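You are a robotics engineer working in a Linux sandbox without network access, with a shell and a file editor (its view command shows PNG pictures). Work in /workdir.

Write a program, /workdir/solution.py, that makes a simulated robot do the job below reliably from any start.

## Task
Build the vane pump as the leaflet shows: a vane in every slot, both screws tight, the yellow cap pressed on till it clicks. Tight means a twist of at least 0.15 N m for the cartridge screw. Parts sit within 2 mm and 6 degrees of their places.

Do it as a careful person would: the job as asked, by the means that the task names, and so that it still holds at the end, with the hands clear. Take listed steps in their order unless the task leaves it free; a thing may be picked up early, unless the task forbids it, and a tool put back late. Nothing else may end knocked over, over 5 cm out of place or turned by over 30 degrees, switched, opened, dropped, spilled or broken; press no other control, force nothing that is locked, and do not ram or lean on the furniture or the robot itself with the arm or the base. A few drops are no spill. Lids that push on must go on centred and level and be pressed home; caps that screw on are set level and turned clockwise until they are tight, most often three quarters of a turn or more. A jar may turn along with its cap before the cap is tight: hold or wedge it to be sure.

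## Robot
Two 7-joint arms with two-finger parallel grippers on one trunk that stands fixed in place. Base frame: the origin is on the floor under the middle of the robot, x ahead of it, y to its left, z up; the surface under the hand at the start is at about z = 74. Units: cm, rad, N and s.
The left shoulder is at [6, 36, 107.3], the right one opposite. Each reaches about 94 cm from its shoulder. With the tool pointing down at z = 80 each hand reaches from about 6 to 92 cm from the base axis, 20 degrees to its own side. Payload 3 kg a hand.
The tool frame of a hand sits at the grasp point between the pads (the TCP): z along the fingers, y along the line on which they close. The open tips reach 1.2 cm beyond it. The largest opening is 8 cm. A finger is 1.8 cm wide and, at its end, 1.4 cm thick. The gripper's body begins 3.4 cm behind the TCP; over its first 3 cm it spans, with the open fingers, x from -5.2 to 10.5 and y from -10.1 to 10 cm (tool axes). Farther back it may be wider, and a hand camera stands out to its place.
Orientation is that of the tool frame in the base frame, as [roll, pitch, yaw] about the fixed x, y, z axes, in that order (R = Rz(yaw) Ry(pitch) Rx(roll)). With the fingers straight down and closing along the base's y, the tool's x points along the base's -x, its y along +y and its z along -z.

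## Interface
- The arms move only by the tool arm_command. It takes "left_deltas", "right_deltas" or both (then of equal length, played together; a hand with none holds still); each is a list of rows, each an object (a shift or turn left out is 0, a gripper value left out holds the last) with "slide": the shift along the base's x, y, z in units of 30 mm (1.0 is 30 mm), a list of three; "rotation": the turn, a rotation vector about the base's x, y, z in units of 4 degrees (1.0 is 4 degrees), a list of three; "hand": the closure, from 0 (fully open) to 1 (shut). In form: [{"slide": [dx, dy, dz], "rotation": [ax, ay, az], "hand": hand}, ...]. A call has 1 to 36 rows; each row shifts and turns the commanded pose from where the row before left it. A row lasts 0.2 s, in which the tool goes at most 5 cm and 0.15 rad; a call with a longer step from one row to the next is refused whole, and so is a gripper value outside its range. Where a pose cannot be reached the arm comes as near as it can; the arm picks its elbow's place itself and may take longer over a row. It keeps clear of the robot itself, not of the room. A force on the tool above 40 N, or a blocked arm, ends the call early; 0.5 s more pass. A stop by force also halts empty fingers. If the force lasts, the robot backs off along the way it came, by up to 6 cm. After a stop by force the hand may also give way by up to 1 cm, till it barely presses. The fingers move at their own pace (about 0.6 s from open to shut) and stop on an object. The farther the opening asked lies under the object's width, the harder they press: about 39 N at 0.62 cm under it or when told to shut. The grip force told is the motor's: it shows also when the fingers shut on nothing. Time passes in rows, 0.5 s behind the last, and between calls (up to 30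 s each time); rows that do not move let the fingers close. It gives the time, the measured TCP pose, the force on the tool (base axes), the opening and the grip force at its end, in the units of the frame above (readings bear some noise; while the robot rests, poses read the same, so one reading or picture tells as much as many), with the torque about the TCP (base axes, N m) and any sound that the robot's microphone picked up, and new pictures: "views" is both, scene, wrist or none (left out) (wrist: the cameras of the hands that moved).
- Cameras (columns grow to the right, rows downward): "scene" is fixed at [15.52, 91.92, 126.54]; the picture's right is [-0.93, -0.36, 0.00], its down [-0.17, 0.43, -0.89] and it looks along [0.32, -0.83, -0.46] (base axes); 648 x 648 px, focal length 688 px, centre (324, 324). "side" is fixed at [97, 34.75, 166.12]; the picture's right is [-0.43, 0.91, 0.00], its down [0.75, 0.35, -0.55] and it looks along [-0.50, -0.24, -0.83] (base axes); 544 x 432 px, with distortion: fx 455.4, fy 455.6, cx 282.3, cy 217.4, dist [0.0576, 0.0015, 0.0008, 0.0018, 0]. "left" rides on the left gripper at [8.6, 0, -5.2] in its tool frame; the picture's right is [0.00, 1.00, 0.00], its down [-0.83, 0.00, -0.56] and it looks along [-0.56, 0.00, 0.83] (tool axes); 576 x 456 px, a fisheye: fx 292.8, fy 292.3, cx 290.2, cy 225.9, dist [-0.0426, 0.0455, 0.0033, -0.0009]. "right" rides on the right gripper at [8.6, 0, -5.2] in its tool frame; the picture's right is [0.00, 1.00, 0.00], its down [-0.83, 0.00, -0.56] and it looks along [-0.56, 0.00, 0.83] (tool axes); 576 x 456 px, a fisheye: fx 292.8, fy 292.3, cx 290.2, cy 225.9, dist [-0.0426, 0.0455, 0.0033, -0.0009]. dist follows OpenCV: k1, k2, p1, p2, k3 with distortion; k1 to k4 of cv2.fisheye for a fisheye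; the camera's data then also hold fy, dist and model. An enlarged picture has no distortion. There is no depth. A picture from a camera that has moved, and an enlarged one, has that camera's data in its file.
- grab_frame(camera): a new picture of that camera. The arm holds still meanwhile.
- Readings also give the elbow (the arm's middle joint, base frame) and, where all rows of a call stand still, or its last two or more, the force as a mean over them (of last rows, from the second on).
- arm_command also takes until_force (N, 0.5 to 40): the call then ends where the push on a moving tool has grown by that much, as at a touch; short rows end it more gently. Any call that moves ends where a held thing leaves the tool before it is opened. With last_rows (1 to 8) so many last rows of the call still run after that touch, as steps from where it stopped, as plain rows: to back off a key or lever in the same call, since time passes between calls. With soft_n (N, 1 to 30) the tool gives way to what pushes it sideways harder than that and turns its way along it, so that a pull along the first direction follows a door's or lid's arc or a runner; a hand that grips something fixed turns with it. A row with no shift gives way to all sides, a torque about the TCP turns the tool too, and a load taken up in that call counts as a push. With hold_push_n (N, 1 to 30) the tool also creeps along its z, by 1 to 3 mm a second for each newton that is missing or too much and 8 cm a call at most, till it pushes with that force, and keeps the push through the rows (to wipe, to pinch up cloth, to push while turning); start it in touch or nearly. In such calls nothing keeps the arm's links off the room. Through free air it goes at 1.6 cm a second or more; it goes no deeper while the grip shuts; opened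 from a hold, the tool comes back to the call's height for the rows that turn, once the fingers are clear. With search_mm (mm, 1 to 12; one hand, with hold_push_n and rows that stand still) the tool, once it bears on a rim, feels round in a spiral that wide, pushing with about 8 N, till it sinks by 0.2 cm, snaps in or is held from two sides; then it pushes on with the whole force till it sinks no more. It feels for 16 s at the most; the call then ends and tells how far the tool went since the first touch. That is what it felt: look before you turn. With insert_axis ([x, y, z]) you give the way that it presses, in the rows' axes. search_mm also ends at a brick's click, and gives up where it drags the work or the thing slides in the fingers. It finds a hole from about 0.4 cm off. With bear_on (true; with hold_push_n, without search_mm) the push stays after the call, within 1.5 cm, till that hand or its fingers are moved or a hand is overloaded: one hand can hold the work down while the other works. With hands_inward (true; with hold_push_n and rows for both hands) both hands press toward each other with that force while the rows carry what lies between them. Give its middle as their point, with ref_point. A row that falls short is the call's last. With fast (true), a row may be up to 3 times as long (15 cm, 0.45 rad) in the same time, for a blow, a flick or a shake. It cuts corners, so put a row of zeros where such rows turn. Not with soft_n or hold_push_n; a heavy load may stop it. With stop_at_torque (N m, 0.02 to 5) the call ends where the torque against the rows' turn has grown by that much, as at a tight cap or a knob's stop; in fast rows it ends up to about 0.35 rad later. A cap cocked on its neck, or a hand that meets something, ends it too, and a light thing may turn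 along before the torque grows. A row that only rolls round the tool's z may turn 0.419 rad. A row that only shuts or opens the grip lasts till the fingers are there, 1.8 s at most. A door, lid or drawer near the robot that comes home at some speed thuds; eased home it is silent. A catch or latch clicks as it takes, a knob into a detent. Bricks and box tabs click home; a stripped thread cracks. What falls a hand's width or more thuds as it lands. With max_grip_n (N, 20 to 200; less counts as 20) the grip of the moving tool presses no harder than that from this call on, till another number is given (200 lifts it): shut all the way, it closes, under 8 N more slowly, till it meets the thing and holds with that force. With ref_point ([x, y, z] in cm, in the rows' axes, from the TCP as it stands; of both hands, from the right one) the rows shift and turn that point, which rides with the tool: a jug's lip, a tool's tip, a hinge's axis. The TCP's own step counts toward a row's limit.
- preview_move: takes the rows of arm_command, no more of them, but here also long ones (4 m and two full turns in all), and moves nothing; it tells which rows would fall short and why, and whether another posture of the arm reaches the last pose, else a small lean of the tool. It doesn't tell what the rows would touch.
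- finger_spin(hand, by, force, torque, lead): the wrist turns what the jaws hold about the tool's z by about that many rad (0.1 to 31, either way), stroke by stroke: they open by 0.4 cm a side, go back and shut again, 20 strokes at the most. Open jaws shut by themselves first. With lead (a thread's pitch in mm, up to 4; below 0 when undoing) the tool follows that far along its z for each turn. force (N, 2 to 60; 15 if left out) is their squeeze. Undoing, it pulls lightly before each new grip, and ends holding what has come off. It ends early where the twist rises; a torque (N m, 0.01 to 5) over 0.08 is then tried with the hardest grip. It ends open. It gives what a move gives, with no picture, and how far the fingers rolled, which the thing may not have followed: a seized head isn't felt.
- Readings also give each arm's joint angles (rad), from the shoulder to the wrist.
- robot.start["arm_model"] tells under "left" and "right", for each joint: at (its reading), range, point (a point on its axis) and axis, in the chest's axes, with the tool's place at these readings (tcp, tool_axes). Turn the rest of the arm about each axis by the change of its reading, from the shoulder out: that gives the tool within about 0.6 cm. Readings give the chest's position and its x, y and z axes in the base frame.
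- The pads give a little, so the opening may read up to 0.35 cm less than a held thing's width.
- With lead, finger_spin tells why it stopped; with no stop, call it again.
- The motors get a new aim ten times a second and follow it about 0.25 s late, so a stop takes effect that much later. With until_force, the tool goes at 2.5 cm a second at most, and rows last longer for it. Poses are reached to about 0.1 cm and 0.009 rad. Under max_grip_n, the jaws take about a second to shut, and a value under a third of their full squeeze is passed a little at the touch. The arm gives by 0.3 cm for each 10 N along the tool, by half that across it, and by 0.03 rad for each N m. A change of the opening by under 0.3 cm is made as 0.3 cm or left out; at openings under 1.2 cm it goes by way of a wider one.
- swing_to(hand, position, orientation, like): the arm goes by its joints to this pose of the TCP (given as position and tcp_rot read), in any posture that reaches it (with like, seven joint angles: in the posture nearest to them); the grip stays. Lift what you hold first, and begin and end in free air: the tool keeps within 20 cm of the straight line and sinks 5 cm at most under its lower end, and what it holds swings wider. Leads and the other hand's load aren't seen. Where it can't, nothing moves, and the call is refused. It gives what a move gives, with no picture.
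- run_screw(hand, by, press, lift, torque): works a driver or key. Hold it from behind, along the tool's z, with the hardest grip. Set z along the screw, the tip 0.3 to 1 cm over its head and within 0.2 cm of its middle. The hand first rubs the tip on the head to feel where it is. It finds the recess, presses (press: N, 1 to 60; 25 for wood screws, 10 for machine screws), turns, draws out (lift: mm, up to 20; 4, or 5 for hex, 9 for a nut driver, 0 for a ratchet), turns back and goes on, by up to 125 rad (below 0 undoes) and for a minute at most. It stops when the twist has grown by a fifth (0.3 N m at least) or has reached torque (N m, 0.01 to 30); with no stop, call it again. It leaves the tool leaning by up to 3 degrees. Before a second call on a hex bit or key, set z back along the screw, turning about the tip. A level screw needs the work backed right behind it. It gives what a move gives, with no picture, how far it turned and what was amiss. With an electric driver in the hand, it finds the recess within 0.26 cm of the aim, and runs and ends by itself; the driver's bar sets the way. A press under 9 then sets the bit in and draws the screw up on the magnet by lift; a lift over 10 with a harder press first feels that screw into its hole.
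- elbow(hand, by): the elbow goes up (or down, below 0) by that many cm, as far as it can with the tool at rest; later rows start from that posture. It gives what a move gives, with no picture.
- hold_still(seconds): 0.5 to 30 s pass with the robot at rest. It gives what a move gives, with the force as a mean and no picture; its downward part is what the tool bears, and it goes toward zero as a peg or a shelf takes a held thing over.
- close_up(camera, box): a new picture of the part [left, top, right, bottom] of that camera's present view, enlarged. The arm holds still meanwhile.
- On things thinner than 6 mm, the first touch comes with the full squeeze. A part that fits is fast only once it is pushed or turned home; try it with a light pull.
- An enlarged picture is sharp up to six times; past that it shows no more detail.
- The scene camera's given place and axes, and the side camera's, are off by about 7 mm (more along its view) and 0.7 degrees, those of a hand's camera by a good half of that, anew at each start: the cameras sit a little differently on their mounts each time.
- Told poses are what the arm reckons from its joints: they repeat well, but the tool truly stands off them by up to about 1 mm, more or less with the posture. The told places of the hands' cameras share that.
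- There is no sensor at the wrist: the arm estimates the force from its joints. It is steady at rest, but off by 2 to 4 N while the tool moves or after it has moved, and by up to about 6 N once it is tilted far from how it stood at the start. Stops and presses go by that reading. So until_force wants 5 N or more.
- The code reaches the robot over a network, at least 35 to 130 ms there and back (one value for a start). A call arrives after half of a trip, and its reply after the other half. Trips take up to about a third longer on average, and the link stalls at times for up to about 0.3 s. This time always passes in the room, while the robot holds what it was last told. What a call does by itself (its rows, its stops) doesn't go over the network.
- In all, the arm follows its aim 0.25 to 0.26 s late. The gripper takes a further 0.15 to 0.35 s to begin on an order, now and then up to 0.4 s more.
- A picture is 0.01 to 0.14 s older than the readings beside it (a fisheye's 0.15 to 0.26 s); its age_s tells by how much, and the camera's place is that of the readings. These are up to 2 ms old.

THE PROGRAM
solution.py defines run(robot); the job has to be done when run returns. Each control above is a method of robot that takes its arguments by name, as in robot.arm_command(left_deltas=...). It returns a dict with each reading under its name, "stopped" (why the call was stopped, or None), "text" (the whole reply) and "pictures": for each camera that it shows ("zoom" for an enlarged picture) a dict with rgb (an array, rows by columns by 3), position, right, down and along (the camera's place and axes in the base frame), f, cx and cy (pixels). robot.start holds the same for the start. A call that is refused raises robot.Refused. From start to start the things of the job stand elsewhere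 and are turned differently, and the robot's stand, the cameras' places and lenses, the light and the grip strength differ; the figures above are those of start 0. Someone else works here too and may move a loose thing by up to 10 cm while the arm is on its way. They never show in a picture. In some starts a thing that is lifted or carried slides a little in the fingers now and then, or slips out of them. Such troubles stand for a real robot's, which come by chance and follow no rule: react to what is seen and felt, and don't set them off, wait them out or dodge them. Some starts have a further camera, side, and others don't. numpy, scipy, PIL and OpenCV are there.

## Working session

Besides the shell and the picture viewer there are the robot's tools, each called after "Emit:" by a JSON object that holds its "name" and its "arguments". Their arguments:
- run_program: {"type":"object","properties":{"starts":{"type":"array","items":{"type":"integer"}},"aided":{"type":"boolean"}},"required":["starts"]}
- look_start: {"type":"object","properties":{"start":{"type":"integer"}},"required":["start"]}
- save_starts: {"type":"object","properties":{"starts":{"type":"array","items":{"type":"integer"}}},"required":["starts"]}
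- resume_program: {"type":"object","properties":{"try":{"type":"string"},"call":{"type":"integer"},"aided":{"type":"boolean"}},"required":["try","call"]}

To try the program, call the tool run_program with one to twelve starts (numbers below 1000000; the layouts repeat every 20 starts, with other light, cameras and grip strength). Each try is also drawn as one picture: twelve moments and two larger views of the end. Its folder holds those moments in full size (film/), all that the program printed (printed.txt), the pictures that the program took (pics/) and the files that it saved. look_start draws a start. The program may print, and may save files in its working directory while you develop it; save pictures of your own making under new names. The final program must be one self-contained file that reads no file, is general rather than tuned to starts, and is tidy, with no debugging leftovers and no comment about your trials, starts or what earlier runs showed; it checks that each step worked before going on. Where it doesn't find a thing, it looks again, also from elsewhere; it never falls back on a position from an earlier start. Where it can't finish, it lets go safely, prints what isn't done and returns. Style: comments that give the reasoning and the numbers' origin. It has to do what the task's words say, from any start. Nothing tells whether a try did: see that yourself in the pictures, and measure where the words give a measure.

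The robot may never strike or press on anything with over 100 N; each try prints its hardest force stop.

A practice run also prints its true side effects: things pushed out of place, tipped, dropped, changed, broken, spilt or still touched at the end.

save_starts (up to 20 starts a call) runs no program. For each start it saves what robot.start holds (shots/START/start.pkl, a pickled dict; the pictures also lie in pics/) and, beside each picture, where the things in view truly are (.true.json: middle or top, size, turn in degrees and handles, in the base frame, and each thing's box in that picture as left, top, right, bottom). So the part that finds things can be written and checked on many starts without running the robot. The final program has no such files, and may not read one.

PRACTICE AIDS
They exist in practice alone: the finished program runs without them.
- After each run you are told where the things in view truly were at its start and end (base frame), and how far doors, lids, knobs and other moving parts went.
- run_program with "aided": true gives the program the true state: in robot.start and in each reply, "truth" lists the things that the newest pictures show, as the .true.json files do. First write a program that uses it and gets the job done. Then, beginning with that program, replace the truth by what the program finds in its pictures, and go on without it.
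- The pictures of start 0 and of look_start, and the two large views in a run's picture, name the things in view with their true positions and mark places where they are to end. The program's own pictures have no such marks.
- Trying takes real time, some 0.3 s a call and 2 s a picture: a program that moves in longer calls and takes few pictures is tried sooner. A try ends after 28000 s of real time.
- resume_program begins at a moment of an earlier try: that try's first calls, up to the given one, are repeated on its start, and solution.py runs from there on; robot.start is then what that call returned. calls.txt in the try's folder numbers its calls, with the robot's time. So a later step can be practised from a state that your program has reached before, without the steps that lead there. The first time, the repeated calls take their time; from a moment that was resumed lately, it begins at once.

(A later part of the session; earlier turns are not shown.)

```bash
cd /workdir && cat src/30_view.py src/40_survey.py
```

```text
# ---------------------------------------------------------------- seeing

# Where a hand's camera nominally sits, in tool axes (from the task). Its true mount is off by a
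# few mm and is measured at each start: six numbers, a shift and a turn.
CAMERA = Pose([8.6, 0, -5.2], turn([0, -np.arcsin(0.5624), 0]) @ about_z(PI / 2))
TIP = 1.2                         # the fingers reach this far beyond the TCP


def pixels(lens, rays):
    """Where rays (camera axes) fall in a picture, be it a fisheye's or an enlarged one."""
    if lens.get("model") == "fisheye":
        r = np.hypot(rays[..., 0], rays[..., 1]) + 1e-9
        t = np.minimum(np.arctan2(r, rays[..., 2]), 1.3)
        scale = t * np.polyval([*lens["dist"][::-1], 1], t * t) / r
    else:
        scale = 1 / np.maximum(rays[..., 2], 1e-3)
    focal = [lens["f"], lens.get("fy", lens["f"])]
    return rays[..., :2] * scale[..., None] * focal + [lens["cx"] - 0.5, lens["cy"] - 0.5]


class View:
    """A picture of a hand's camera, with the tool's pose at that moment."""

    def __init__(self, picture, tool, mount, opening):
        self.lens, self.tool, self.mount, self.opening = picture, tool, mount, opening
        self.rgb = picture["rgb"]
        # The square root evens out the grain between dark and bright parts.
        self.tone = cv2.GaussianBlur(np.sqrt(self.rgb.astype(np.float32) + 4), (0, 0), 1.0)

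    def camera(self):
        return self.tool * Pose(CAMERA.p + self.mount[:3], turn(self.mount[3:]) @ CAMERA.R)

    def project(self, points):
        return pixels(self.lens, self.camera().into(points))

    def shows(self, points):
        uv = self.project(points)
        return ((uv > 4) & (uv < np.array(self.rgb.shape[1::-1]) - 5)).all(axis=-1)

    def sample(self, image, points):
        uv = self.project(points).astype(np.float32)
        return cv2.remap(image, uv[..., 0], uv[..., 1], cv2.INTER_LINEAR, borderMode=cv2.BORDER_REPLICATE)

    def in_fingers(self, points):
        x, y, z = np.moveaxis(self.tool.into(points), -1, 0)
        out = abs(y) - self.opening / 2
        flare = np.maximum(-z - 0.5, 0)
        return (abs(x) < 1.05) & (z < TIP + 0.1) & (out > 0.02) & (out < 1.5 + flare)

    def pixels_per_cm(self, point):
        return self.lens["f"] / np.linalg.norm(point - self.camera().p)


def flat_grid(centre, half, step):
    """Points of a level square; the first index runs along x, the second along y."""
    a = np.arange(-round(half / step), round(half / step) + 1) * step
    x, y = np.meshgrid(a, a, indexing="ij")
    return np.asarray(centre) + np.stack([x, y, 0 * x], axis=-1)


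def edge_field(view, grid):
    """Edges on a level plane as (cos, sin) of their doubled direction: bright on dark counts as
    dark on bright, since the metal's shade changes with the view. Strong edges saturate at 1."""
    image = view.sample(view.tone, grid)
    gx, gy = cv2.Scharr(image, -1, 0, 1) / 32, cv2.Scharr(image, -1, 1, 0) / 32
    field = np.dstack([(gy * gy - gx * gx).sum(axis=2), (-2 * gx * gy).sum(axis=2)])
    field *= (view.shows(grid) / ((gx * gx + gy * gy).sum(axis=2) + 0.04))[..., None]
    return cv2.GaussianBlur(field.astype(np.float32), (0, 0), 1.0)


def search(view, shape, guess, span, turns=(0.0,), count=3):
    """The best few poses within `span` cm of the guess, over the given turns about the vertical."""
    eye = view.camera().p
    edges = shape.seen(view, guess)
    if len(edges) < 8:
        return []
    plane = np.median(guess.out(edges[:, :3])[:, 2])
    pivot = guess.out(np.mean([edge[:, 2].mean() for edge in shape.edges]) * UP)
    centre = eye + (pivot - eye) * (plane - eye[2]) / (pivot[2] - eye[2])

    def flatten(points):
        return (eye + (points - eye) * ((plane - eye[2]) / (points[:, 2:] - eye[2])) - centre)[:, :2]

    reach = 1.15 * np.linalg.norm(flatten(guess.out(edges[:, :3])), axis=1).max() + 0.3
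    step = np.clip(reach / 70, 0.035, 0.08)
    half = int(reach / step)
    grid = flat_grid(centre, (half + int(span / step)) * step, step)
    field, found = edge_field(view, grid), []
    for angle in turns:
        pose = Pose(pivot + about_z(angle) @ (guess.p - pivot), about_z(angle) @ guess.R)
        world = placed(shape.seen(view, pose) if angle else edges, pose)
        at = flatten(world[:, :3])
        along = flatten(world[:, :3] + 0.01 * world[:, 3:]) - at
        doubled = 2 * np.arctan2(along[:, 1], along[:, 0])
        template = np.zeros((2 * half + 1, 2 * half + 1, 2), np.float32)
        cell = np.clip(np.rint(at / step).astype(int) + half, 0, 2 * half)
        np.add.at(template, tuple(cell.T), np.stack([np.cos(doubled), np.sin(doubled)], axis=1))
        score = cv2.matchTemplate(field, template, cv2.TM_CCORR) / max(len(world), len(edges))
        best = np.unravel_index(score.argmax(), score.shape)
        shift = (np.array(best) - len(score) // 2) * step
        found.append((score.max(), angle, Pose(pose.p + [*shift, 0], pose.R)))
    kept = []
    for score, angle, pose in sorted(found, key=lambda item: -item[0]):
        if len(kept) < count and all(abs(angle - other) > 0.2 for other, _ in kept):
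            kept.append((angle, pose))
    return [pose for _, pose in kept]


def nearest_edges(view, edges, window):
    """For each model point, the picture's edge across it within `window` pixels:
    its pixel, the direction across, and a weight that is 0 where there is none."""
    uv = view.project(edges[:, :3])
    along = view.project(edges[:, :3] + 0.01 * edges[:, 3:]) - uv
    along /= np.linalg.norm(along, axis=1, keepdims=True) + 1e-12
    across = along[:, ::-1] * [1, -1]
    steps = np.arange(-window - 1, window + 1.1, 0.5)
    profile = 0
    for aside in (-2, 0, 2):
        at = (uv[:, None] + steps[:, None] * across[:, None] + aside * along[:, None]).astype(np.float32)
        profile += cv2.remap(view.tone, at[..., 0], at[..., 1], cv2.INTER_LINEAR,
                             borderMode=cv2.BORDER_REPLICATE) / 3
    slope, steps = np.linalg.norm(profile[:, 2:] - profile[:, :-2], axis=2), steps[1:-1]
    peak = (slope[:, 1:-1] >= slope[:, :-2]) & (slope[:, 1:-1] > slope[:, 2:])
    merit = peak * np.minimum(slope[:, 1:-1], 0.6) * np.exp(-0.5 * (steps[1:-1] / (0.6 * window)) ** 2)
    rows, best = np.arange(len(uv)), merit.argmax(axis=1) + 1
    before, top, after = (slope[rows, best + k] for k in (-1, 0, 1))
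    offset = steps[best] + 0.25 * (before - after) / np.minimum(before - 2 * top + after, -1e-9)
    weight = (merit.max(axis=1) > 0) * (top > 0.15) * np.minimum(top / 0.6, 1)
    return uv + np.where(weight > 0, offset, 0)[:, None] * across, across, weight


def agreement(view, shape, pose):
    """The share of the shape's edges that the picture shows within 0.35 mm of their places."""
    edges = shape.seen(view, pose)
    if len(edges) < 8:
        return 0.0
    edges, scale = placed(edges, pose), view.pixels_per_cm(pose.p)
    at, across, weight = nearest_edges(view, edges, max(3, 0.1 * scale))
    miss = abs(((view.project(edges[:, :3]) - at) * across).sum(axis=1))
    return float(np.mean(np.minimum(2 * weight, 1) * (miss < max(1.0, 0.035 * scale))))


def refine(view, shape, pose, spread, axes=np.eye(3), windows=(0.14, 0.08, 0.04)):
    """Pull the shape onto the picture's edges. `spread` is how far it may be off: three shifts
    and three turns along `axes`, 0 for what is known."""
    spread, scale = np.array(spread, float), view.pixels_per_cm(pose.p)
    free, x = spread > 0, np.zeros(np.count_nonzero(spread))

    def moved(x):
        change = np.zeros(6)
        change[free] = x * spread[free]
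        return Pose(pose.p + axes @ change[:3], turn(axes @ change[3:]) @ pose.R)

    for window in windows:
        edges = shape.seen(view, moved(x))
        if len(edges) < 8:
            break
        window = max(2.0, window * scale)
        at, across, weight = nearest_edges(view, placed(edges, moved(x)), window)

        def misses(x):
            miss = ((view.project(moved(x).out(edges[:, :3])) - at) * across).sum(axis=1)
            return np.concatenate([miss * weight, x])

        x = least_squares(misses, x, loss="cauchy", f_scale=max(window / 4, 0.6), max_nfev=6).x
    return moved(x)


def locate(view, shape, guess, span, swing=None, rise=0.0):
    """The pose and agreement of a part within `span` of the guess, turned by up to `swing` from it
    (any way if left out). It is at the guess's height, or with `rise` about that much off it."""
    swing = shape.period / 2 if swing is None else swing
    turns = np.arange(-int(swing / 0.05), int(swing / 0.05) + 1) * 0.05
    spread = [0.5, 0.5, rise, rise / 30, rise / 30, 0.2 if shape.period else 0]
    windows = (0.25, 0.2, 0.14, 0.08, 0.04) if rise else (0.14, 0.08, 0.04)
    poses = [refine(view, shape, pose, spread, windows=windows) for pose in search(view, shape, guess, span, turns)]
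    return max([(pose, agreement(view, shape, pose)) for pose in poses] + [(guess, 0.0)], key=lambda item: item[1])


def locate_held(view, shape, guess):
    """The pose and agreement of a part between the fingers. It can only have slid along the pads
    and swung about the line on which they close; of equal fits the nearer to the guess wins."""
    edges = view.tool.into(guess.out(shape.seen(view, guess)[:, :3]))
    along = shape.seen(view, guess)[:, 3:] @ guess.R.T @ view.tool.R
    step = 0.06 * view.pixels_per_cm(guess.p)
    gx, gy = cv2.Scharr(view.tone, -1, 1, 0) / 32, cv2.Scharr(view.tone, -1, 0, 1) / 32
    field = np.dstack([(gy * gy - gx * gx).sum(axis=2), (-2 * gx * gy).sum(axis=2)])
    field = cv2.GaussianBlur(field / ((gx * gx + gy * gy).sum(axis=2) + 0.03)[..., None], (0, 0), step / 2)
    shifts = block((-0.3, 0.3), (0, 0), (-0.6, 1.2), (7, 1, 37))
    found = []
    for swing in np.arange(-0.3, 0.31, 0.025):
        R = turn([0, swing, 0])
        points = view.tool.out(edges @ R.T + shifts[:, None])
        ahead = view.project(points + 0.01 * along @ R.T @ view.tool.R.T) - view.project(points)
        doubled = 2 * np.arctan2(ahead[..., 1], ahead[..., 0])
        seen = view.sample(field, points)
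        score = (seen[..., 0] * np.cos(doubled) + seen[..., 1] * np.sin(doubled)).mean(axis=1)
        found.append((score.max(), view.tool * Pose(shifts[score.argmax()], R) * view.tool.inverse() * guess))
    starts = [guess] + [pose for _, pose in sorted(found, key=lambda item: -item[0])[:3]]
    poses = [refine(view, shape, pose, [0.02, 0.05, 0.04, 0.005, 0.005, 0.005], view.tool.R, (0.1, 0.06, 0.04))
             for pose in starts]
    merits = [agreement(view, shape, pose) for pose in poses]
    best = int(np.argmax(np.array(merits) + [0.2, 0, 0, 0]))
    return poses[best], merits[best]


def fit_mount(views, shape, poses):
    """The camera mount under which all views of one part on the bench agree on its pose.
    Sets the mount that the views share; returns the part's pose and the least agreement."""
    mount = views[0].mount
    middle = np.mean([pose.p for pose in poses], axis=0)
    x = np.concatenate([mount, middle[:2], [poses[0].yaw]])
    spread = np.array([0.4] * 3 + [0.008] * 3 + [9, 9, 9])         # the task's mounting errors
    for window in (3, 4, 3):
        seen = [shape.seen(view, pose) for view, pose in zip(views, poses)]
        found = [nearest_edges(view, placed(edges, pose), window)
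                 for view, edges, pose in zip(views, seen, poses)]

        def misses(x):
            mount[:] = x[:6]
            pose = standing([x[6], x[7], TABLE], x[8])
            rows = [((view.project(pose.out(edges[:, :3])) - at) * across).sum(axis=1) * weight
                    for view, edges, (at, across, weight) in zip(views, seen, found)]
            return np.concatenate(rows + [x[:6] / spread[:6]])

        x = least_squares(misses, x, loss="soft_l1", x_scale=spread, max_nfev=20).x
        mount[:] = x[:6]
        pose = standing([x[6], x[7], TABLE], x[8])
        poses = [refine(view, shape, pose, [0.5, 0.5, 0, 0, 0, 0.2]) for view in views]
    return pose, max(apart(pose.p, other.p) for other in poses)


# ---------------------------------------------------------------- finding things on the bench

CELL = 0.25                       # cm per cell of the maps; a screw is three cells wide

# kind: colour, height at which it shows, core (half length, half width), distances from the core
# (where the colour begins, where it ends, where it is surely over) and the share that it fills.
SPOTS = {
    "body": ("red", 1.5, (0, 0), (0, 7.5, 9.0), 0.2),
    "rack": ("blue", 1.5, (9.0, 0), (0, 0.8, 2.2), 0.8),
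    "key": ("orange", 10.0, (2.6, 0), (0, 0.6, 1.5), 1),
    "plate": ("warm", 0.8, (0, 0), (1.5, 4.0, 5.0), 0.85),
    "ring": ("grey", 1.7, (0, 0), (3.2, 4.2, 5.3), 0.95),
    "rotor": ("grey", 1.5, (0, 0), (1.0, 2.4, 3.5), 0.95),
    "cap": ("warm", 1.0, (0, 0), (0, 1.9, 2.8), 1),
    "bush": ("warm", 1.7, (0, 0), (0.5, 1.2, 1.9), 0.85),
    "screw": ("dark", 0.5, (1.9, 0), (0, 0.3, 1.0), 1),
}


def ramp(x, low, high):
    return np.clip((x - low) / (high - low), 0, 1)


def disc(radius):
    return cv2.getStructuringElement(cv2.MORPH_ELLIPSE, (2 * int(radius / CELL) + 1,) * 2)


def colours(view):
    """How far each pixel is of each colour, 0 to 1. Log ratios of the channels, less those of the
    green bench in the same picture, don't depend on the light, the shade or the camera's cast."""
    log = np.log(cv2.GaussianBlur(view.rgb.astype(np.float32), (0, 0), 0.8) + 8)
    green, blue = log[..., 1] - log[..., 0], log[..., 2] - log[..., 1]
    sample = (green > 0.14) & (blue < 0.15) & (view.rgb[..., 1] > 50)
    if sample.any():
        green, blue = green - np.median(green[sample]), blue - np.median(blue[sample])
    around = np.log(cv2.medianBlur(np.ascontiguousarray(view.rgb[..., 1]), 41) + 8.0, dtype=np.float32)
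    bluish, reddish = ramp(blue, 0.2, 0.35), ramp(-green, 0.45, 0.6)
    dark = ramp(around - log.max(axis=2), 0.45, 0.85) * (1 - bluish)
    yellowish, fiery = ramp(-blue, 0.1, 0.22), ramp(-green, 0.8, 0.9)
    pale = ramp(-green, 0.08, 0.15)
    return {"bench": (1 - pale) * (1 - yellowish) * (1 - ramp(blue, 0.08, 0.16)) * (1 - dark),
            "grey": np.maximum(pale * (1 - yellowish) * (1 - reddish) * (1 - bluish), dark),
            "warm": yellowish * (1 - fiery), "orange": yellowish * fiery,
            "red": reddish * (1 - yellowish), "blue": bluish, "dark": dark}


def in_sight(view, points):
    """The fingers show beyond 45 degrees from the tool's axis, and the fisheye's corners are black."""
    ray = view.tool.into(points) - CAMERA.p
    ahead = view.camera().into(points)
    return (view.shows(points) & (ray[..., 0] > -ray[..., 2])
            & (ahead[..., 2] > 0.55 * np.linalg.norm(ahead, axis=-1)))


def core_distance(half, core, angle):
    a = np.arange(-half, half + 1) * CELL
    x, y = np.meshgrid(a, a, indexing="ij")
    u, v = x * np.cos(angle) + y * np.sin(angle), y * np.cos(angle) - x * np.sin(angle)
    return np.hypot(np.maximum(abs(u) - core[0], 0), np.maximum(abs(v) - core[1], 0))


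def mean_over(image, mask):
    return cv2.filter2D(image, -1, (mask / mask.sum()).astype(np.float32), borderType=cv2.BORDER_CONSTANT)


Spot = namedtuple("Spot", "kind score length pose")


def spots(view, kinds):
    """Whatever in a wide picture has the colour and the outline of a kind."""
    maps, eye, found = colours(view), view.camera().p, []
    height = eye[2] - TABLE
    ground = flat_grid(at_height(eye, TABLE), min(34, 1.2 * height), CELL)
    # Floor and leaflet (with its drawings of the same parts) are wider than any part: 14 cm tells.
    other = (view.sample(maps["bench"], ground) < 0.5) | ~in_sight(view, ground)
    wide = cv2.morphologyEx(other.astype(np.uint8), cv2.MORPH_OPEN, disc(7))
    for kind in kinds:
        colour, z, core, (start, end, over), fill = SPOTS[kind]
        grid = ground + z * UP
        below = (ground[..., :2] - eye[:2]) * height / (height - z) / CELL + len(ground) // 2
        clear = 1 - cv2.remap(wide, *below[..., ::-1].astype(np.float32).transpose(2, 0, 1),
                              cv2.INTER_NEAREST, borderValue=1)
        image = (view.sample(maps[colour], grid) * clear).astype(np.float32)
        rival = image
        if colour in ("grey", "warm", "dark"):      # shadows and rims of other things look alike
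            rival = np.maximum(image, 1 - view.sample(maps["bench"] + maps["blue"], grid))
        half = int((core[0] + over + 1) / CELL)
        angles = np.arange(0, PI, 0.7 / core[0]) if core[0] else [0.0]
        scores = []
        for angle in angles:
            d = core_distance(half, core, angle)
            beside = mean_over(rival, (d > over) & (d < over + 0.8))
            if start > 2:
                beside += mean_over(image, d < start - 1.5)
            scores.append(mean_over(image, (d >= start) & (d <= end)) / fill - beside)
        score = np.max(scores, axis=0)
        for i, j in np.argwhere((score == cv2.dilate(score, disc(2))) & (score > 0.45)):
            if min(i, j) < half or max(i, j) >= len(score) - half:
                continue
            # The colour's middle and long axis are finer than the steps of the search.
            d = core_distance(half, core, angles[int(np.argmax([s[i, j] for s in scores]))])
            window = (slice(i - half, i + half + 1), slice(j - half, j + half + 1))
            if not in_sight(view, grid[window][d < over]).all():
                continue
            points, weights = grid[window][d < over][:, :2], image[window][d < over]
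            middle = np.average(points, axis=0, weights=weights)
            sizes, axes = np.linalg.eigh(np.cov(points.T, aweights=weights))
            slant = apart(middle, eye) / height
            found.append(Spot(kind, min(score[i, j], 1) - 0.3 * slant ** 2, np.sqrt(12 * sizes[1]),
                              standing(at_height(middle, TABLE), np.arctan2(axes[1, 1], axes[0, 1]))))
    return found


MAP = flat_grid((60, 0, TABLE), 70, CELL)[100:-100]            # x from 15 to 105, y to 70 each way


def bench_map(views):
    """Where any view shows the bare bench, and where the views show something else."""
    bench, seen = np.zeros((2, *MAP.shape[:2]), bool)
    for view in views:
        sight = in_sight(view, MAP)
        bench |= sight & (view.sample(colours(view)["bench"], MAP) > 0.5)
        seen |= sight
    return bench, seen & ~bench


LEAFLET_WIDE, LEAFLET_DEEP, LEAFLET_TALL = 42.6, 14.6, 26.7


def find_leaflet(bench, other):
    """The middle of the leaflet's lower edge, x pointing away from the robot; None if none stands near."""
    wide = cv2.morphologyEx((~bench).astype(np.uint8), cv2.MORPH_OPEN, disc(7))
    image = (other * cv2.dilate(wide, disc(3)) - 1.0 * bench)[::2, ::2].astype(np.float32)
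    a = np.arange(-54, 55) * 2 * CELL
    x, y = np.meshgrid(a, a, indexing="ij")
    best = (1.2, None)
    for angle in np.radians(np.arange(-44, 45, 2)):
        u, v = x * np.cos(angle) + y * np.sin(angle), abs(y * np.cos(angle) - x * np.sin(angle))
        board = (u > 0) & (u < 2) & (v < LEAFLET_WIDE / 2)
        before = (abs(u) < 2) & (v < LEAFLET_WIDE / 2 + 3) & ~board
        score = mean_over(image, board) - mean_over(image, before)
        if score.max() > best[0]:
            i, j = np.unravel_index(score.argmax(), score.shape)
            best = (score.max(), standing(MAP[2 * i, 2 * j], angle))
    return best[1]


def footprint(spot):
    """Points along a spot's core, and how far from them no other thing can have its middle."""
    _, _, core, (_, end, _), _ = SPOTS[spot.kind]
    return spot.pose.out(np.linspace(-core[0], core[0], 9)[:, None] * [1, 0, 0]), end + 0.6


def sort_out(found, wanted, taken=()):
    """The best spots of each kind, as many as wanted. Large kinds choose first, for their rims
    and shadows look like small ones. `taken` holds footprints that are accounted for."""
    chosen, taken = [], list(taken)
    for kind in SPOTS:
        mine = []
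        for spot in sorted((s for s in found if s.kind == kind), key=lambda s: -s.score):
            free = all(min(apart(spot.pose.p, p) for p in points) > reach for points, reach in taken)
            if len(mine) < wanted.get(kind, 0) and (free or kind == "key"):
                mine.append(spot)
                taken += [footprint(spot)] if kind != "key" else []
        chosen += mine
    return chosen
```

```bash
cd /workdir && cat src/50_arm.py src/60_parts.py
```

```text
# ---------------------------------------------------------------- an arm

class Trouble(Exception):
    """A step didn't go as it should; it can be tried again after a fresh look."""


def hand_points(opening):
    """Points on the fingers and on the rest of the hand, in tool axes. The sizes are the task's,
    split up as a side view of the hand shows them."""
    profile = [(0, TIP), (0.7, TIP), (1.4, TIP), (1.4, 0.3), (1.35, -0.6), (1.8, -1.2), (2.2, -1.8), (2.5, -2.3)]
    fingers = [(x, side * (opening / 2 + out), z) for out, z in profile
               for x in (-0.9, -0.45, 0, 0.45, 0.9) for side in (-1, 1)]
    return np.array(fingers), HAND


HAND = np.vstack([block((-2.4, 2.4), (-10.2, 10.2), (-11, -3.4), (4, 15, 3)),        # palm
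                  block((-5.2, -3), (-1.8, 1.8), (-8.5, -4.3), (2, 3, 3)),           # box on its back
                  block((7, 11.2), (-1.8, 1.8), (-8.5, -3.4), (3, 3, 3)),            # camera
                  block((3.5, 5.5), (-1, 1), (-7, -7), (2, 2, 1)),                   # its bracket
                  block((-4.5, 4.5), (-9.5, 9.5), (-16, -12), (3, 7, 2)),            # flange and buttons
                  block((-6, 6), (-6, 6), (-30, -18), (4, 4, 4))])                   # wrist


class Arm:
    def __init__(self, robot, readings, side):
        self.robot, self.readings, self.side = robot, readings, side
        self.sign = 1 if side == "left" else -1
        self.shoulder = np.array([6, 36 * self.sign, 107.3])
        self.mount = np.zeros(6)
        self.lens, self.rested = None, False
        self.aim = self.pose()        # rows count from the pose last commanded, not from the one reached

    def read(self, name):
        return self.readings[f"{self.side}_{name}"]

    def pose(self):
        return Pose(self.read("position"), Rotation.from_euler("xyz", self.read("tcp_rot")).as_matrix())

    def azimuth(self, point):
        return float(np.arctan2(*(point - self.shoulder)[1::-1]))

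    def yaw(self, pose):
        """The tool's yaw counted as the last joint must go: its 328 degrees lie 45 off centre."""
        middle = self.azimuth(pose.p - 20 * pose.R[:, 2]) - self.sign * PI / 4
        return middle + wrap(np.arctan2(-pose.R[0, 1], pose.R[1, 1]) - middle)

    def stretch(self, pose):
        """From the shoulder to the wrist, which lies 20.7 cm behind the TCP and 8.8 cm aside
        (from the arm's model). The arm is straight at 71.9 cm."""
        behind = pose.p - 20.7 * pose.R[:, 2] - self.shoulder
        along = behind @ pose.R[:, 2]
        return float(np.hypot(along, np.sqrt(behind @ behind - along ** 2) - 8.8))

    def reaches(self, pose):
        off_centre = self.yaw(pose) - self.azimuth(pose.p - 20 * pose.R[:, 2]) + self.sign * PI / 4
        slant = PI - pose.lean
        return 26 < self.stretch(pose) < 70.3 and abs(off_centre) < 2.65 - 0.3 * slant

    def track(self, start, goal, step):
        """Poses from start to goal, at most `step` cm and 0.14 rad apart."""
        yaws = self.yaw(start), self.yaw(goal)
        leans = [about_z(-yaw) @ pose.R for yaw, pose in zip(yaws, (start, goal))]
        tilting = turn_between(*leans)
        angle = np.hypot(yaws[1] - yaws[0], np.linalg.norm(tilting))
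        count = int(np.ceil(max(np.linalg.norm(goal.p - start.p) / step, angle / 0.14, 1)))
        return [Pose(start.p + t * (goal.p - start.p),
                     about_z(yaws[0] + t * (yaws[1] - yaws[0])) @ turn(t * tilting) @ leans[0])
                for t in np.arange(1, count + 1) / count]

    def call(self, control, **arguments):
        reply = getattr(self.robot, control)(**arguments)
        self.readings.update(reply)
        self.rested = control != "arm_command"
        return reply

    def play(self, rows, **options):
        for first in range(0, len(rows), 36):
            reply = self.call("arm_command", **{f"{self.side}_deltas": rows[first:first + 36]}, **options)
            if reply["stopped"]:
                break
        return reply

    def move(self, *goals, step=4.5, opening=None, **options):
        """Go through the goals. Returns whether the last was reached with no stop."""
        rows = []
        for goal in goals:
            for pose in self.track(self.aim, goal, step):
                rows.append({"slide": ((pose.p - self.aim.p) / 3).tolist(),
                             "rotation": (np.degrees(turn_between(self.aim.R, pose.R)) / 4).tolist()})
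                self.aim = pose
        if opening is not None:
            rows[0]["hand"] = 1 - opening / 8
        stopped = self.play(rows, **options)["stopped"]
        now = self.pose()
        miss, skew = np.linalg.norm(now.p - self.aim.p), np.linalg.norm(turn_between(now.R, self.aim.R))
        if stopped or miss > 0.25 or skew > 0.02:
            self.aim = now
        return not stopped and miss < 0.6 and skew < 0.05

    def settle(self, goal, within=0.035):
        """The joints stick by up to a millimetre at the tool; small extra steps take most of it out."""
        for _ in range(3):
            now = self.pose()
            miss, skew = goal.p - now.p, turn_between(now.R, goal.R)
            if np.hypot(*miss[:2]) < within and np.linalg.norm(skew) < 0.008:
                break
            self.aim = Pose(goal.p - 0.8 * miss, turn(-0.8 * skew) @ goal.R)
            self.move(goal)

    def set_jaws(self, opening):
        self.play([{"hand": 1 - opening / 8}])
        return self.read("opening")

    def rest(self):
        """A picture is up to 0.26 s old, so one taken right after a move shows the end of the move."""
        if not self.rested:
            self.call("hold_still", seconds=0.5)

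    def view(self, picture):
        return View(picture, self.pose(), self.mount, self.read("opening"))

    def look_round(self):
        self.rest()
        self.lens = self.call("grab_frame", camera=self.side)["pictures"][self.side]
        return self.view(self.lens)

    def look(self, point, radius):
        """An enlarged picture of what lies within `radius` of a point."""
        self.rest()
        ray = (self.pose() * Pose(CAMERA.p + self.mount[:3], CAMERA.R)).into(point)
        height, width = self.lens["rgb"].shape[:2]
        # Under a sixth of the picture's width, enlarging shows no more.
        half = int(np.clip(self.lens["f"] * np.arctan(radius / np.linalg.norm(ray)), width / 12, height / 2 - 1))
        u, v = np.clip(pixels(self.lens, ray), half, [width - half, height - half]).astype(int).tolist()
        reply = self.call("close_up", camera=self.side, box=[u - half, v - half, u + half, v + half])
        return self.view(reply["pictures"]["zoom"])


# ---------------------------------------------------------------- the parts and how to hold them

# shape:  its edges when it stands free
# posts:  (radius, top) of the upright cylinders that enclose it
# grips:  (distance from its axis, angle in degrees) of the places to grip; None: anywhere round it
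# tips:   how high over its foot the finger tips are then
# width:  what the jaws read on it
# room:   how much wider they open to take it
Kind = namedtuple("Kind", "shape posts grips tips width room")
KINDS = {
    "pin": Kind(PIN, [(0.4, PIN_LONG)], None, 2.3, 0.7, 1.4),
    # The ring is wider than the jaws open: one finger goes into its bore, where the wall is thinnest.
    "ring": Kind(RING, [(4.4, THICK)], [(3.77, 0), (3.77, 180)], 1.1, 1.25, 1.1),
    # Rotor, vane and bush are held by their top only, as the fingers can't follow them in.
    "rotor": Kind(ROTOR, [(2.7, THICK)], [(0, a) for a in range(0, 180, 18)], 1.25, 5.35, 1.2),
    "vane": Kind(VANE, [(0.6, THICK)], [(0, 90)], 1.4, 0.35, 1.2),
    "plate": Kind(PLATE, [(4.4, DISC), (2.12, 1.45), (1.8, THICK)], None, 0.95, 4.18, 1.3),
    "bush": Kind(BUSH, [(1.3, BUSH_TALL)], None, 1.3, 2.55, 1.1),
    "screw": Kind(SCREW, [(0.65, SHANK + HEAD)], None, SHANK + 0.2, 1.25, 1.1),
    "cap": Kind(CAP, [(2.2, CAP_TALL)], None, 0.25, 4.3, 1.2),
}
ROUND_ABOUT = np.radians(np.arange(0, 360, 20))

# A lying screw rests on the rim of its head and on its tip, which slopes it by 4 degrees.
LYING = {"screw": Pose([-2.6, 0, 0.37], turn([0, PI / 2 - 0.068, 0]))}
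LYING_GRIP = {"screw": SHANK + HEAD / 2}

Grip = namedtuple("Grip", "tool width cost")


def tool_at(tips, yaw, tilt):
    """The tool's pose with the finger tips' lowest corner as low as `tips`, and their middle over it."""
    R = tool_axes(yaw, tilt)
    return Pose(tips - TIP * R[:, 2] + 0.9 * abs(np.sin(tilt)) * UP, R)


class Part:
    def __init__(self, name, pose, home=None):
        self.name, self.kind, self.pose = name, KINDS[name], pose
        self.home = home              # its place in a rack
        self.exact = home is not None

    @property
    def lying(self):
        return self.pose.lean > 0.8

    @property
    def shape(self):
        in_rack = self.home is not None and not self.lying
        return {"pin": PIN_IN_HOLE, "vane": VANE_IN_RACK}[self.name] if in_rack else self.kind.shape

    def middle(self):
        return self.pose.out(self.kind.posts[-1][1] / 2 * UP)

    def size(self):
        return max(np.hypot(radius, top / 2) for radius, top in self.kind.posts)

    def outline(self):
        """Points on its surface, in its own frame."""
        return np.vstack([arc(radius, z, 12)[:, :3] for radius, top in self.kind.posts for z in (0, top)])

    def posts(self):
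        if not self.lying:
            return [(*self.pose.p[:2], radius, self.pose.p[2] + top) for radius, top in self.kind.posts]
        radius, long = self.kind.posts[0]
        return [(*self.pose.out(z * UP)[:2], radius, TABLE + 2 * radius) for z in np.linspace(0.3, long - 0.3, 6)]

    def grips(self):
        """The ways to take it. A tilt gets past obstacles and farther out. What lies is taken at 45
        degrees if it is to be stood up: then the hand leans as much the other way, no more."""
        kind = self.kind
        if self.lying:
            point = at_height(self.pose.out(LYING_GRIP[self.name] * UP), TABLE + 0.1)
            yaw = np.arctan2(self.pose.R[1, 2], self.pose.R[0, 2])
            ways = [(yaw, 0.0), (yaw + PI, 0.0), (yaw, 0.3), (yaw + PI, 0.3), (yaw, 0.75)]
            return [Grip(tool_at(point - 0.9 * np.sin(tilt) * np.cos(tilt) * heading(way), way, tilt),
                         kind.width, tilt) for way, tilt in ways]
        grips = []
        for radius, degrees in kind.grips or [(0, a) for a in range(0, 180, 20)]:
            point = self.pose.out(polar(radius, degrees, kind.tips))
            for quarter in (-PI / 2, PI / 2):
                yaw = self.pose.yaw + np.radians(degrees) + quarter
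                grips += [Grip(tool_at(point, yaw, tilt), kind.width, 12 * abs(tilt)) for tilt in (0, 0.3, -0.2)]
        return grips


def clearance(posts, points):
    """How far the points are from the bench and from every post (x, y, radius, top)."""
    low, high = points.min(axis=0), points.max(axis=0)
    near = posts[(posts[:, :2] + posts[:, 2:3] > low[:2] - 3).all(axis=1)
                 & (posts[:, :2] - posts[:, 2:3] < high[:2] + 3).all(axis=1) & (posts[:, 3] > low[2] - 3)]
    beside = np.hypot(points[:, :1] - near[:, 0], points[:, 1:2] - near[:, 1]) - near[:, 2]
    return min(np.maximum(beside, points[:, 2:] - near[:, 3]).min(initial=3), low[2] - TABLE)


def room_for(posts, tool, opening):
    """What is left round the hand beyond a margin of 0.5 mm at the fingers and 5 mm elsewhere."""
    fingers, hand = hand_points(opening)
    return min(clearance(posts, tool.out(fingers)) - 0.05, (clearance(posts, tool.out(hand)) - 0.5) / 2)
```

```bash
cd /workdir && cat src/70_bench.py src/80_job.py
```

```text
# ---------------------------------------------------------------- the bench and the two arms over it

HIGH = TABLE + 39                 # over everything on the bench, the leaflet too
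VANE_PLACES = [(x, 0, 0.5) for x in 4.2 * np.arange(-2, 3)]          # feet, in a rack's frame
PIN_PLACES = [(x, 0, 0.6) for x in 4.4 * np.arange(-1.5, 2)]
GOOD = 0.6                        # agreement of a true fit: 0.7 to 1; of a false one under 0.5


class Bench:
    """What stands where, and moves that keep clear of it."""

    def __init__(self, robot):
        self.readings = dict(robot.start)
        self.arms = [Arm(robot, self.readings, side) for side in ("left", "right")]
        self.wanted = {"body": 1, "rack": 3, "key": 1, "plate": 1, "ring": 1, "rotor": 1, "cap": 1,
                       "bush": 1, "screw": 2}
        self.pump, self.fitted = None, []         # the body's pose; (name, pose in its frame) of what is on it
        self.parts, self.fixtures, self.racks = [], [], []
        self.bare, self.views = None, []

    # -------- obstacles

    def posts(self, without=None):
        posts = list(self.fixtures)
        if self.pump is not None:
            body = [(0, 4.5, FACE)] + [(0, radius, top) for radius, _, top in SHAFT]
            flange = [(0, 4.9, 1.5)] + [(side * x, radius, 1.5) for side in (-1, 1)
                                        for x, radius in ((2.2, 3.9), (4.2, 2.8), (6.1, 1.8))]
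            posts += [(*self.pump.out([x, 0, 0])[:2], radius, TABLE + top) for x, radius, top in body + flange]
            for name, seat in self.fitted:
                posts += Part(name, self.pump * seat).posts()
        for part in self.parts:
            posts += part.posts() if part is not without else []
        return np.array(posts).reshape(-1, 4)

    def note_fixtures(self, found, leaflet):
        """Racks, key and leaflet as posts, a little larger than they are."""
        posts = []
        for spot in found:
            if spot.kind == "rack":
                # The pins' rack is the short one (16.4 cm; the vanes' are 19), and wider and taller.
                half, radius, top = (7.0, 1.5, 2.4) if spot.length < 18.6 else (8.6, 1.1, 1.7)
                rows = [(x, radius, top) for x in np.linspace(-half, half, 19)]
                rows += [(side * (half + 1.4), 1.0, 0.7) for side in (-1, 1)]
            elif spot.kind == "key":
                rows = [(x, 1.3, 10.9) for x in np.linspace(-2.8, 2.8, 5)] + [(0, 2.6, 3.5)]
            else:
                continue
            posts += [(*spot.pose.out([x, 0, 0])[:2], radius, TABLE + top) for x, radius, top in rows]
        if leaflet is not None:
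            board = block((1, LEAFLET_DEEP), (-LEAFLET_WIDE / 2 + 0.5, LEAFLET_WIDE / 2 - 0.5), (0, 0), (10, 22, 1))
            posts += [(*leaflet.out(p)[:2], 1.4, TABLE + min(p[0] / LEAFLET_DEEP, 1) * LEAFLET_TALL + 0.5)
                      for p in board]
        self.fixtures = posts

    # -------- moving

    def park(self, arm):
        goal = Pose([24, 56 * arm.sign, HIGH - 2], tool_axes(0.6 * arm.sign))
        if np.linalg.norm(arm.aim.p - goal.p) > 2:
            arm.move(Pose(at_height(arm.aim.p, HIGH - 2), arm.aim.R), goal)

    def travel(self, arm, goal, load=(), opening=None):
        """Go to the goal on the lowest level on which the hand and its load clear everything by 2 cm."""
        self.park(self.arms[arm.sign > 0])
        posts = self.posts()
        points = np.vstack([*hand_points(max(arm.read("opening"), opening or 0)), np.reshape(load, (-1, 3))])
        for z in np.append(np.arange(min(arm.aim.p[2], goal.p[2]), HIGH, 2.5), HIGH):
            ends = [pose.raised(max(z - pose.p[2], 0)) for pose in (arm.aim, goal)]
            if all(clearance(posts, pose.out(points)) > 2 for pose in arm.track(*ends, 2.0)):
                break
        if not arm.move(*ends, goal, opening=opening):
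            raise Trouble(f"the {arm.side} arm didn't get where it was sent")

    # -------- looking

    def survey(self):
        """Wide pictures of the whole bench, and a second round from other places if a thing is missing."""
        self.views = []
        for arm in self.arms:
            arm.move(Pose(at_height(arm.aim.p, HIGH), arm.aim.R))
        for places in (((48, 44, 0.3), (64, 44, 0.1), (64, 14, 0.1), (48, 14, 0.3)),
                       ((38, 56, 0.3), (60, 58, 0.1), (70, 28, 0.1), (56, 0, 0.2), (38, 26, 0.3))):
            for arm in self.arms:
                self.park(self.arms[arm.sign > 0])
                for x, y, tilt in places:
                    arm.move(Pose([x, y * arm.sign, HIGH], tool_axes(0, tilt)))
                    self.views.append(arm.look_round())
            if self.take_stock():
                break

    def take_stock(self):
        """Bring the list of loose things up to date from the survey. Returns whether all were found."""
        found = sort_out([spot for view in self.views for spot in spots(view, SPOTS)], self.wanted)
        self.bare, other = bench_map(self.views)
        self.note_fixtures(found, find_leaflet(self.bare, other))
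        self.racks = sorted((spot for spot in found if spot.kind == "rack"), key=lambda spot: spot.length)
        self.parts = [part for part in self.parts if part.home is not None]
        for spot in found:
            if spot.kind == "body" and (self.pump is None or apart(self.pump.p, spot.pose.p) > 4):
                self.pump = spot.pose
            elif spot.kind in KINDS:
                self.parts.append(Part(spot.kind, spot.pose * LYING.get(spot.kind, Pose())))
        return len(found) == sum(self.wanted.values())

    def look_down(self, arm, point, radius, height=17.0):
        """An enlarged picture from nearly straight above, from any side that the arm can take."""
        posts, azimuth = self.posts(), arm.azimuth(point)
        for lift in (0, 6, 12):
            for tilt, back in ((0.3, 0), (0, 0), (0, 8), (0, 16)):
                for yaw in azimuth + np.array([0, 0.7, -0.7, 1.4, -1.4]):
                    R = tool_axes(yaw, tilt)
                    eye = point + (height + lift) * UP - (1 + back + 10 * (0.3 - tilt)) * heading(yaw)
                    pose = Pose(eye - R @ CAMERA.p, R)
                    if arm.reaches(pose) and room_for(posts, pose, 8) > 1:
                        self.travel(arm, pose)
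                        return arm.look(point, radius)
        raise Trouble("no place to look from")

    def nearer_arm(self, point):
        return min(self.arms, key=lambda arm: apart(arm.shoulder, point))

    def calibrate(self, arm):
        """Measure the camera's mount: a known part has to come out in one place, seen from all sides,
        from far and from near. The body serves best; an arm that is far from it takes plate or ring."""
        targets = [(BODY, self.pump, FACE, 0)]
        targets += [(part.shape, part.pose, THICK, 10) for part in self.parts if part.name in ("plate", "ring")]
        shape, pose, top, _ = min(targets, key=lambda t: max(apart(arm.shoulder, t[1].p), 60) + t[3])
        pose, merit = locate(self.look_down(arm, pose.out(top * UP), 8), shape, pose, 3, rise=0.5)
        pose = standing(at_height(pose.p, TABLE), pose.yaw)
        views, poses, posts = [], [], self.posts()
        point, azimuth = pose.out(top * UP), arm.azimuth(pose.p)
        for yaw, height, aside in ((0, 16, (4, 6, 0)), (1.5, 8, (0, 0, 0)), (0, 5.5, (0, 0, 0)),
                                   (-1.5, 8, (0, 0, 0)), (-2.4, 15, (2, -6, 0)), (-3.0, 7, (0, 0, 0))):
            yaw = azimuth + yaw * arm.sign
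            tools = [Pose(point + (height + lift) * UP + about_z(yaw) @ aside - shy * heading(azimuth), tool_axes(yaw))
                     for shy in (0, 3, 6) for lift in (0, 3, 6)]
            tool = next((t for t in tools if arm.reaches(t) and room_for(posts, t, 8) > 0.5), None)
            if tool is not None and merit > 0.4:
                self.travel(arm, tool)
                views.append(arm.look(point, 6))
                seen, merit = locate(views[-1], shape, pose, 1.5, 0.05, rise=0.5)
                poses.append(seen)
        if merit <= 0.4 or len(views) < 4:
            raise Trouble("the part to measure the camera on wasn't seen")
        pose, scatter = fit_mount(views, shape, poses)
        if scatter > 0.3:
            arm.mount[:] = 0
            raise Trouble("the part to measure the camera on has moved")
        if shape is BODY:
            self.pump = pose


# ---------------------------------------------------------------- the job

# pump:   how the pump looks when the part is put in
# entry:  how high over its seat the part first meets something that fits it closely
# free:   the highest it may be let go, to drop the rest of the way in its guide
Step = namedtuple("Step", "pump entry free")
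STEPS = {
    "pin": Step(BODY, 1.1, 0.0),
    "ring": Step(BODY, 2.7, 0.0),
    "rotor": Step(PUMP_WITH_RING, 2.2, 1.6),
    "vane": Step(PUMP_WITH_ROTOR, THICK, 1.5),
    "plate": Step(PUMP_WITH_RING, 0.5, 0.0),
    "bush": Step(PUMP_WITH_PLATE, 1.75, 1.0),
    "screw": Step(PUMP_WITH_PLATE, 3.0, 1.2),
    "cap": Step(PUMP_WITH_PLATE, 1.0, 0.0),
}
TOUCH = 8                         # N; the arm's force reading is off by up to 4 N in a move

Plan = namedtuple("Plan", "arm grip held goal")


class Job(Bench):

    # -------- choosing

    def lowest(self, posts, tool, opening, limit):
        """The least lift, up to `limit`, at which the hand is clear of everything; else None."""
        return next((lift for lift in np.arange(0, limit + 0.01, 0.1)
                     if room_for(posts, tool.raised(lift), opening) > 0), None)

    def plan(self, part, goals, free=0.0, start=None):
        """The easiest way for one arm to take the part (as if it were at `start`) to one of the
        goals, or to within `free` above it. None if there is no way."""
        posts, options = self.posts(without=part), []
        part = part if start is None else Part(part.name, start)

        def effort(arm, tool):
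            if not (arm.reaches(tool) and arm.reaches(tool.raised(9)) and tool.lean > PI - 0.9):
                return np.inf
            return 0.3 * abs(arm.yaw(tool) - arm.azimuth(tool.p)) + 0.15 * max(arm.stretch(tool) - 58, 0)

        def tightness(tool, opening):
            room = room_for(posts, tool, opening)
            return np.inf if room < 0 else 4 * max(0.6 - room, 0)

        for grip in part.grips():
            held = grip.tool.inverse() * part.pose
            for arm in self.arms:
                cost = grip.cost + effort(arm, grip.tool)
                if cost < np.inf:
                    cost += tightness(grip.tool, grip.width + part.kind.room)
                if cost < np.inf:
                    options += [(cost + effort(arm, goal * held.inverse()), Plan(arm, grip, held, goal))
                                for goal in goals]
        best = (np.inf, None)
        for cost, plan in sorted(options, key=lambda option: option[0]):
            if cost >= best[0]:
                break
            cost += tightness((plan.goal * plan.held.inverse()).raised(free), let_go_at(plan.grip.width))
            if cost < best[0]:
                best = (cost, plan)
        return best[1]

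    def plan_relay(self, part, goals, free):
        """A way to lay the part on a bare spot from which it can be brought to a goal; or None."""
        room = cv2.distanceTransform(self.bare.astype(np.uint8), cv2.DIST_L2, 3) * CELL
        places, posts = MAP[::12, ::12][room[::12, ::12] > part.size() + 1.5], self.posts(without=part)
        gaps = (np.hypot(places[:, :1] - posts[:, 0], places[:, 1:2] - posts[:, 1]) - posts[:, 2]).min(axis=1)
        merit = np.minimum(gaps, 9) - 0.15 * np.linalg.norm(places - self.pump.p, axis=1)
        for place in places[np.argsort(-merit)[:60]]:
            for yaw in np.radians([0, 45, -45, 90, -90, 135, -135, 180]):
                pose = standing(place, yaw) * (LYING[part.name] if part.lying else Pose())
                there = self.plan(part, goals, free, pose)
                plan = there and self.plan(part, [pose])
                if plan:
                    return plan
        return None

    # -------- taking

    def inspect(self, part):
        """A close look at a part that only the survey has shown: where exactly, and turned how?"""
        arm = self.nearer_arm(part.pose.p)
        view = self.look_down(arm, part.middle(), part.size() + 2)
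        part.pose, merit = locate_part(view, part, 2.0)
        if merit < GOOD:
            raise Trouble(f"the {part.name} isn't where it was seen")
        part.exact = True

    def take(self, part, plan):
        """Grip the part and lift it. Returns its pose in the tool's frame."""
        arm, kind = plan.arm, part.kind
        self.travel(arm, plan.grip.tool.raised(6.5), opening=plan.grip.width + kind.room)
        part.pose, merit = locate_part(arm.look(part.middle(), part.size() + 1), part, 0.8, 0.1)
        if merit < GOOD:
            raise Trouble(f"the {part.name} isn't where it was seen")
        tool = part.pose * plan.held.inverse()
        arm.move(tool.raised(3.5))
        if not arm.move(tool, step=0.5, until_force=TOUCH):
            arm.move(arm.aim.raised(7))
            raise Trouble(f"the fingers met something at the {part.name}")
        arm.settle(tool, 0.06)
        held = arm.pose().inverse() * part.pose
        width = arm.set_jaws(0)
        if abs(width - plan.grip.width) > 0.25:
            arm.set_jaws(plan.grip.width + kind.room)
            arm.move(arm.aim.raised(7))
            raise Trouble(f"the jaws read {width} cm on the {part.name}")
        self.parts.remove(part)
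        held.p[1] = plan.held.p[1]                # shutting has pushed it to the middle
        arm.move(arm.aim.raised(3), step=1.0)
        return held

    def check_hold(self, arm, part, held):
        """How the part sits in the fingers now, for it may have slid."""
        if arm.read("opening") < 0.1:
            raise Trouble(f"the {part.name} slipped out")
        part.pose = arm.pose() * held
        pose, merit = locate_held(arm.look(part.middle(), part.size() + 1.2), part.kind.shape, part.pose)
        return held

    # -------- putting in

    def find_pump(self, arm, shape):
        top = self.pump.out(np.median(shape.edges[0][:, 2]) * UP)
        pose, merit = locate(arm.look(top, 4.2 if shape is PUMP_WITH_ROTOR else 5.6), shape, self.pump, 1.0, 0.1, 0.15)
        if merit < GOOD:
            raise Trouble("the pump isn't where it was")
        self.pump = standing(pose.out(top - self.pump.p) - (top - self.pump.p), pose.yaw)
        self.pump.p[2] = TABLE

    def insert(self, part, plan, held, seat):
        """Lower the part into its seat (given in the pump's frame) and let it go."""
        arm, step = plan.arm, STEPS[part.name]
        opening = let_go_at(plan.grip.width)
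        for attempt in range(4):
            tool = self.pump * seat * held.inverse()
            # Held back from the pump, a wide part doesn't hide it.
            back = -tool.R[:, 0] * [1, 1, 0] * (5 if part.size() > 2 else 1)
            over = Pose(tool.p + back, tool_axes(arm.yaw(tool))).raised(TABLE + 10.5 - (self.pump * seat).p[2])
            self.travel(arm, over if arm.reaches(over) else Pose(over.p - back, over.R), held.out(part.outline()))
            self.find_pump(arm, step.pump)
            held = self.check_hold(arm, part, held)
            tool = self.pump * seat * held.inverse()
            lift = self.lowest(self.posts(), tool, opening, step.free + 0.4) or 0.0
            self.travel(arm, Pose(at_height(tool.p, over.p[2]), tool.R), held.out(part.outline()))
            if arm.move(tool.raised(step.entry + 0.4), step=0.5, until_force=TOUCH):
                arm.settle(tool.raised(step.entry + 0.4))
                arm.move(tool.raised(lift - 0.15 * (lift == 0)), step=0.25, until_force=TOUCH)
                if arm.pose().p[2] > tool.p[2] + lift + 0.25:
                    arm.play([{}] * 3, hold_push_n=10, search_mm=3, insert_axis=[0, 0, -1])
                    arm.aim = arm.pose()
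                if arm.pose().p[2] < tool.p[2] + lift + 0.25:
                    arm.set_jaws(opening)
                    arm.move(arm.aim.raised(6), step=1.5)
                    return
            arm.move(arm.aim.raised(4), step=1.0)
        raise Trouble(f"the {part.name} doesn't go in")

    def put_down(self, part, plan, held):
        arm, tool = plan.arm, plan.goal * held.inverse()
        self.travel(arm, tool.raised(4), held.out(part.outline()))
        arm.move(tool.raised(-0.1), step=0.4, until_force=TOUCH)
        arm.set_jaws(let_go_at(plan.grip.width))
        part.pose, part.home = plan.goal, None
        self.parts.append(part)
        arm.move(arm.aim.raised(6), step=1.5)

    def fit(self, name, seat):
        part = min((p for p in self.parts if p.name == name), key=lambda p: apart(p.pose.p, self.pump.p))
        if not part.exact:
            self.inspect(part)
        turns = ROUND_ABOUT if part.kind.shape.period in (0, 2 * PI) else (0, PI)
        goals = [self.pump * seat * standing((0, 0, 0), yaw) for yaw in turns]
        plan = self.plan(part, goals, STEPS[name].free)
        if plan is None:
            plan = self.plan_relay(part, goals, STEPS[name].free)
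            self.put_down(part, plan, self.take(part, plan))
            self.inspect(part)
            plan = self.plan(part, goals, STEPS[name].free)
        turned = self.pump.inverse() * plan.goal
        held = self.take(part, plan)
        self.insert(part, plan, held, turned)
        self.fitted.append((name, seat))
        if name in self.wanted:
            self.wanted[name] -= 1
        plan.arm.look(self.pump.out(6 * UP), 6)

    def find_racked(self):
        """The vanes stand in every place of their two racks; of the pins' four holes two are empty."""
        for rack in self.racks[1:]:
            self.parts += [Part("vane", rack.pose * Pose(p), rack.pose * Pose(p)) for p in VANE_PLACES]
        rack, found = self.racks[0].pose, []
        view = self.look_down(self.nearer_arm(rack.p), rack.out(3 * UP), 9, 20)
        for place in PIN_PLACES:
            found.append(locate(view, PIN_IN_HOLE, rack * Pose(place), 0.9))
        for pose, _ in sorted(found, key=lambda item: -item[1])[:2]:
            self.parts.append(Part("pin", pose, pose))

    def prepare(self):
        self.survey()
        for arm in self.arms[::-1]:
            self.calibrate(arm)
        self.take_stock()
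        self.find_racked()

    def persist(self, step, *arguments):
        for attempt in range(2):
            try:
                return step(*arguments)
            except Trouble:
                if "slipped" not in "" and any(0.15 < arm.read("opening") and arm.read("gripper_force") > 10 for arm in self.arms):
                    raise
                self.survey()
        raise Trouble("gave up")

    def steps(self):
        steps = [(self.prepare,)]
        steps += [(self.fit, "pin", standing(polar(BOLT_CIRCLE, a, FACE - 1.1))) for a in PIN_ANGLES]
        steps += [(self.fit, name, standing(FACE * UP)) for name in ("ring", "rotor")]
        steps += [(self.fit, "vane", standing(polar(2.1, a, FACE), np.radians(a))) for a in range(0, 360, 36)]
        steps += [(self.fit, "plate", standing((FACE + THICK) * UP))]
        steps += [(self.fit, "bush", standing((FACE + 2 * THICK - 1.75) * UP))]
        steps += [(self.fit, "screw", standing(polar(BOLT_CIRCLE, a, FACE))) for a in SCREW_ANGLES]
        return steps


def let_go_at(width):
    """Jaws open by at least 3 mm, and go to openings under 1.2 cm by way of wider ones."""
    return max(width + 0.55, 1.25)


def locate_part(view, part, span, swing=None):
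    if not part.lying:
        return locate(view, part.shape, part.pose, span, swing)
    return locate(view, part.shape, part.pose, span, swing)
```

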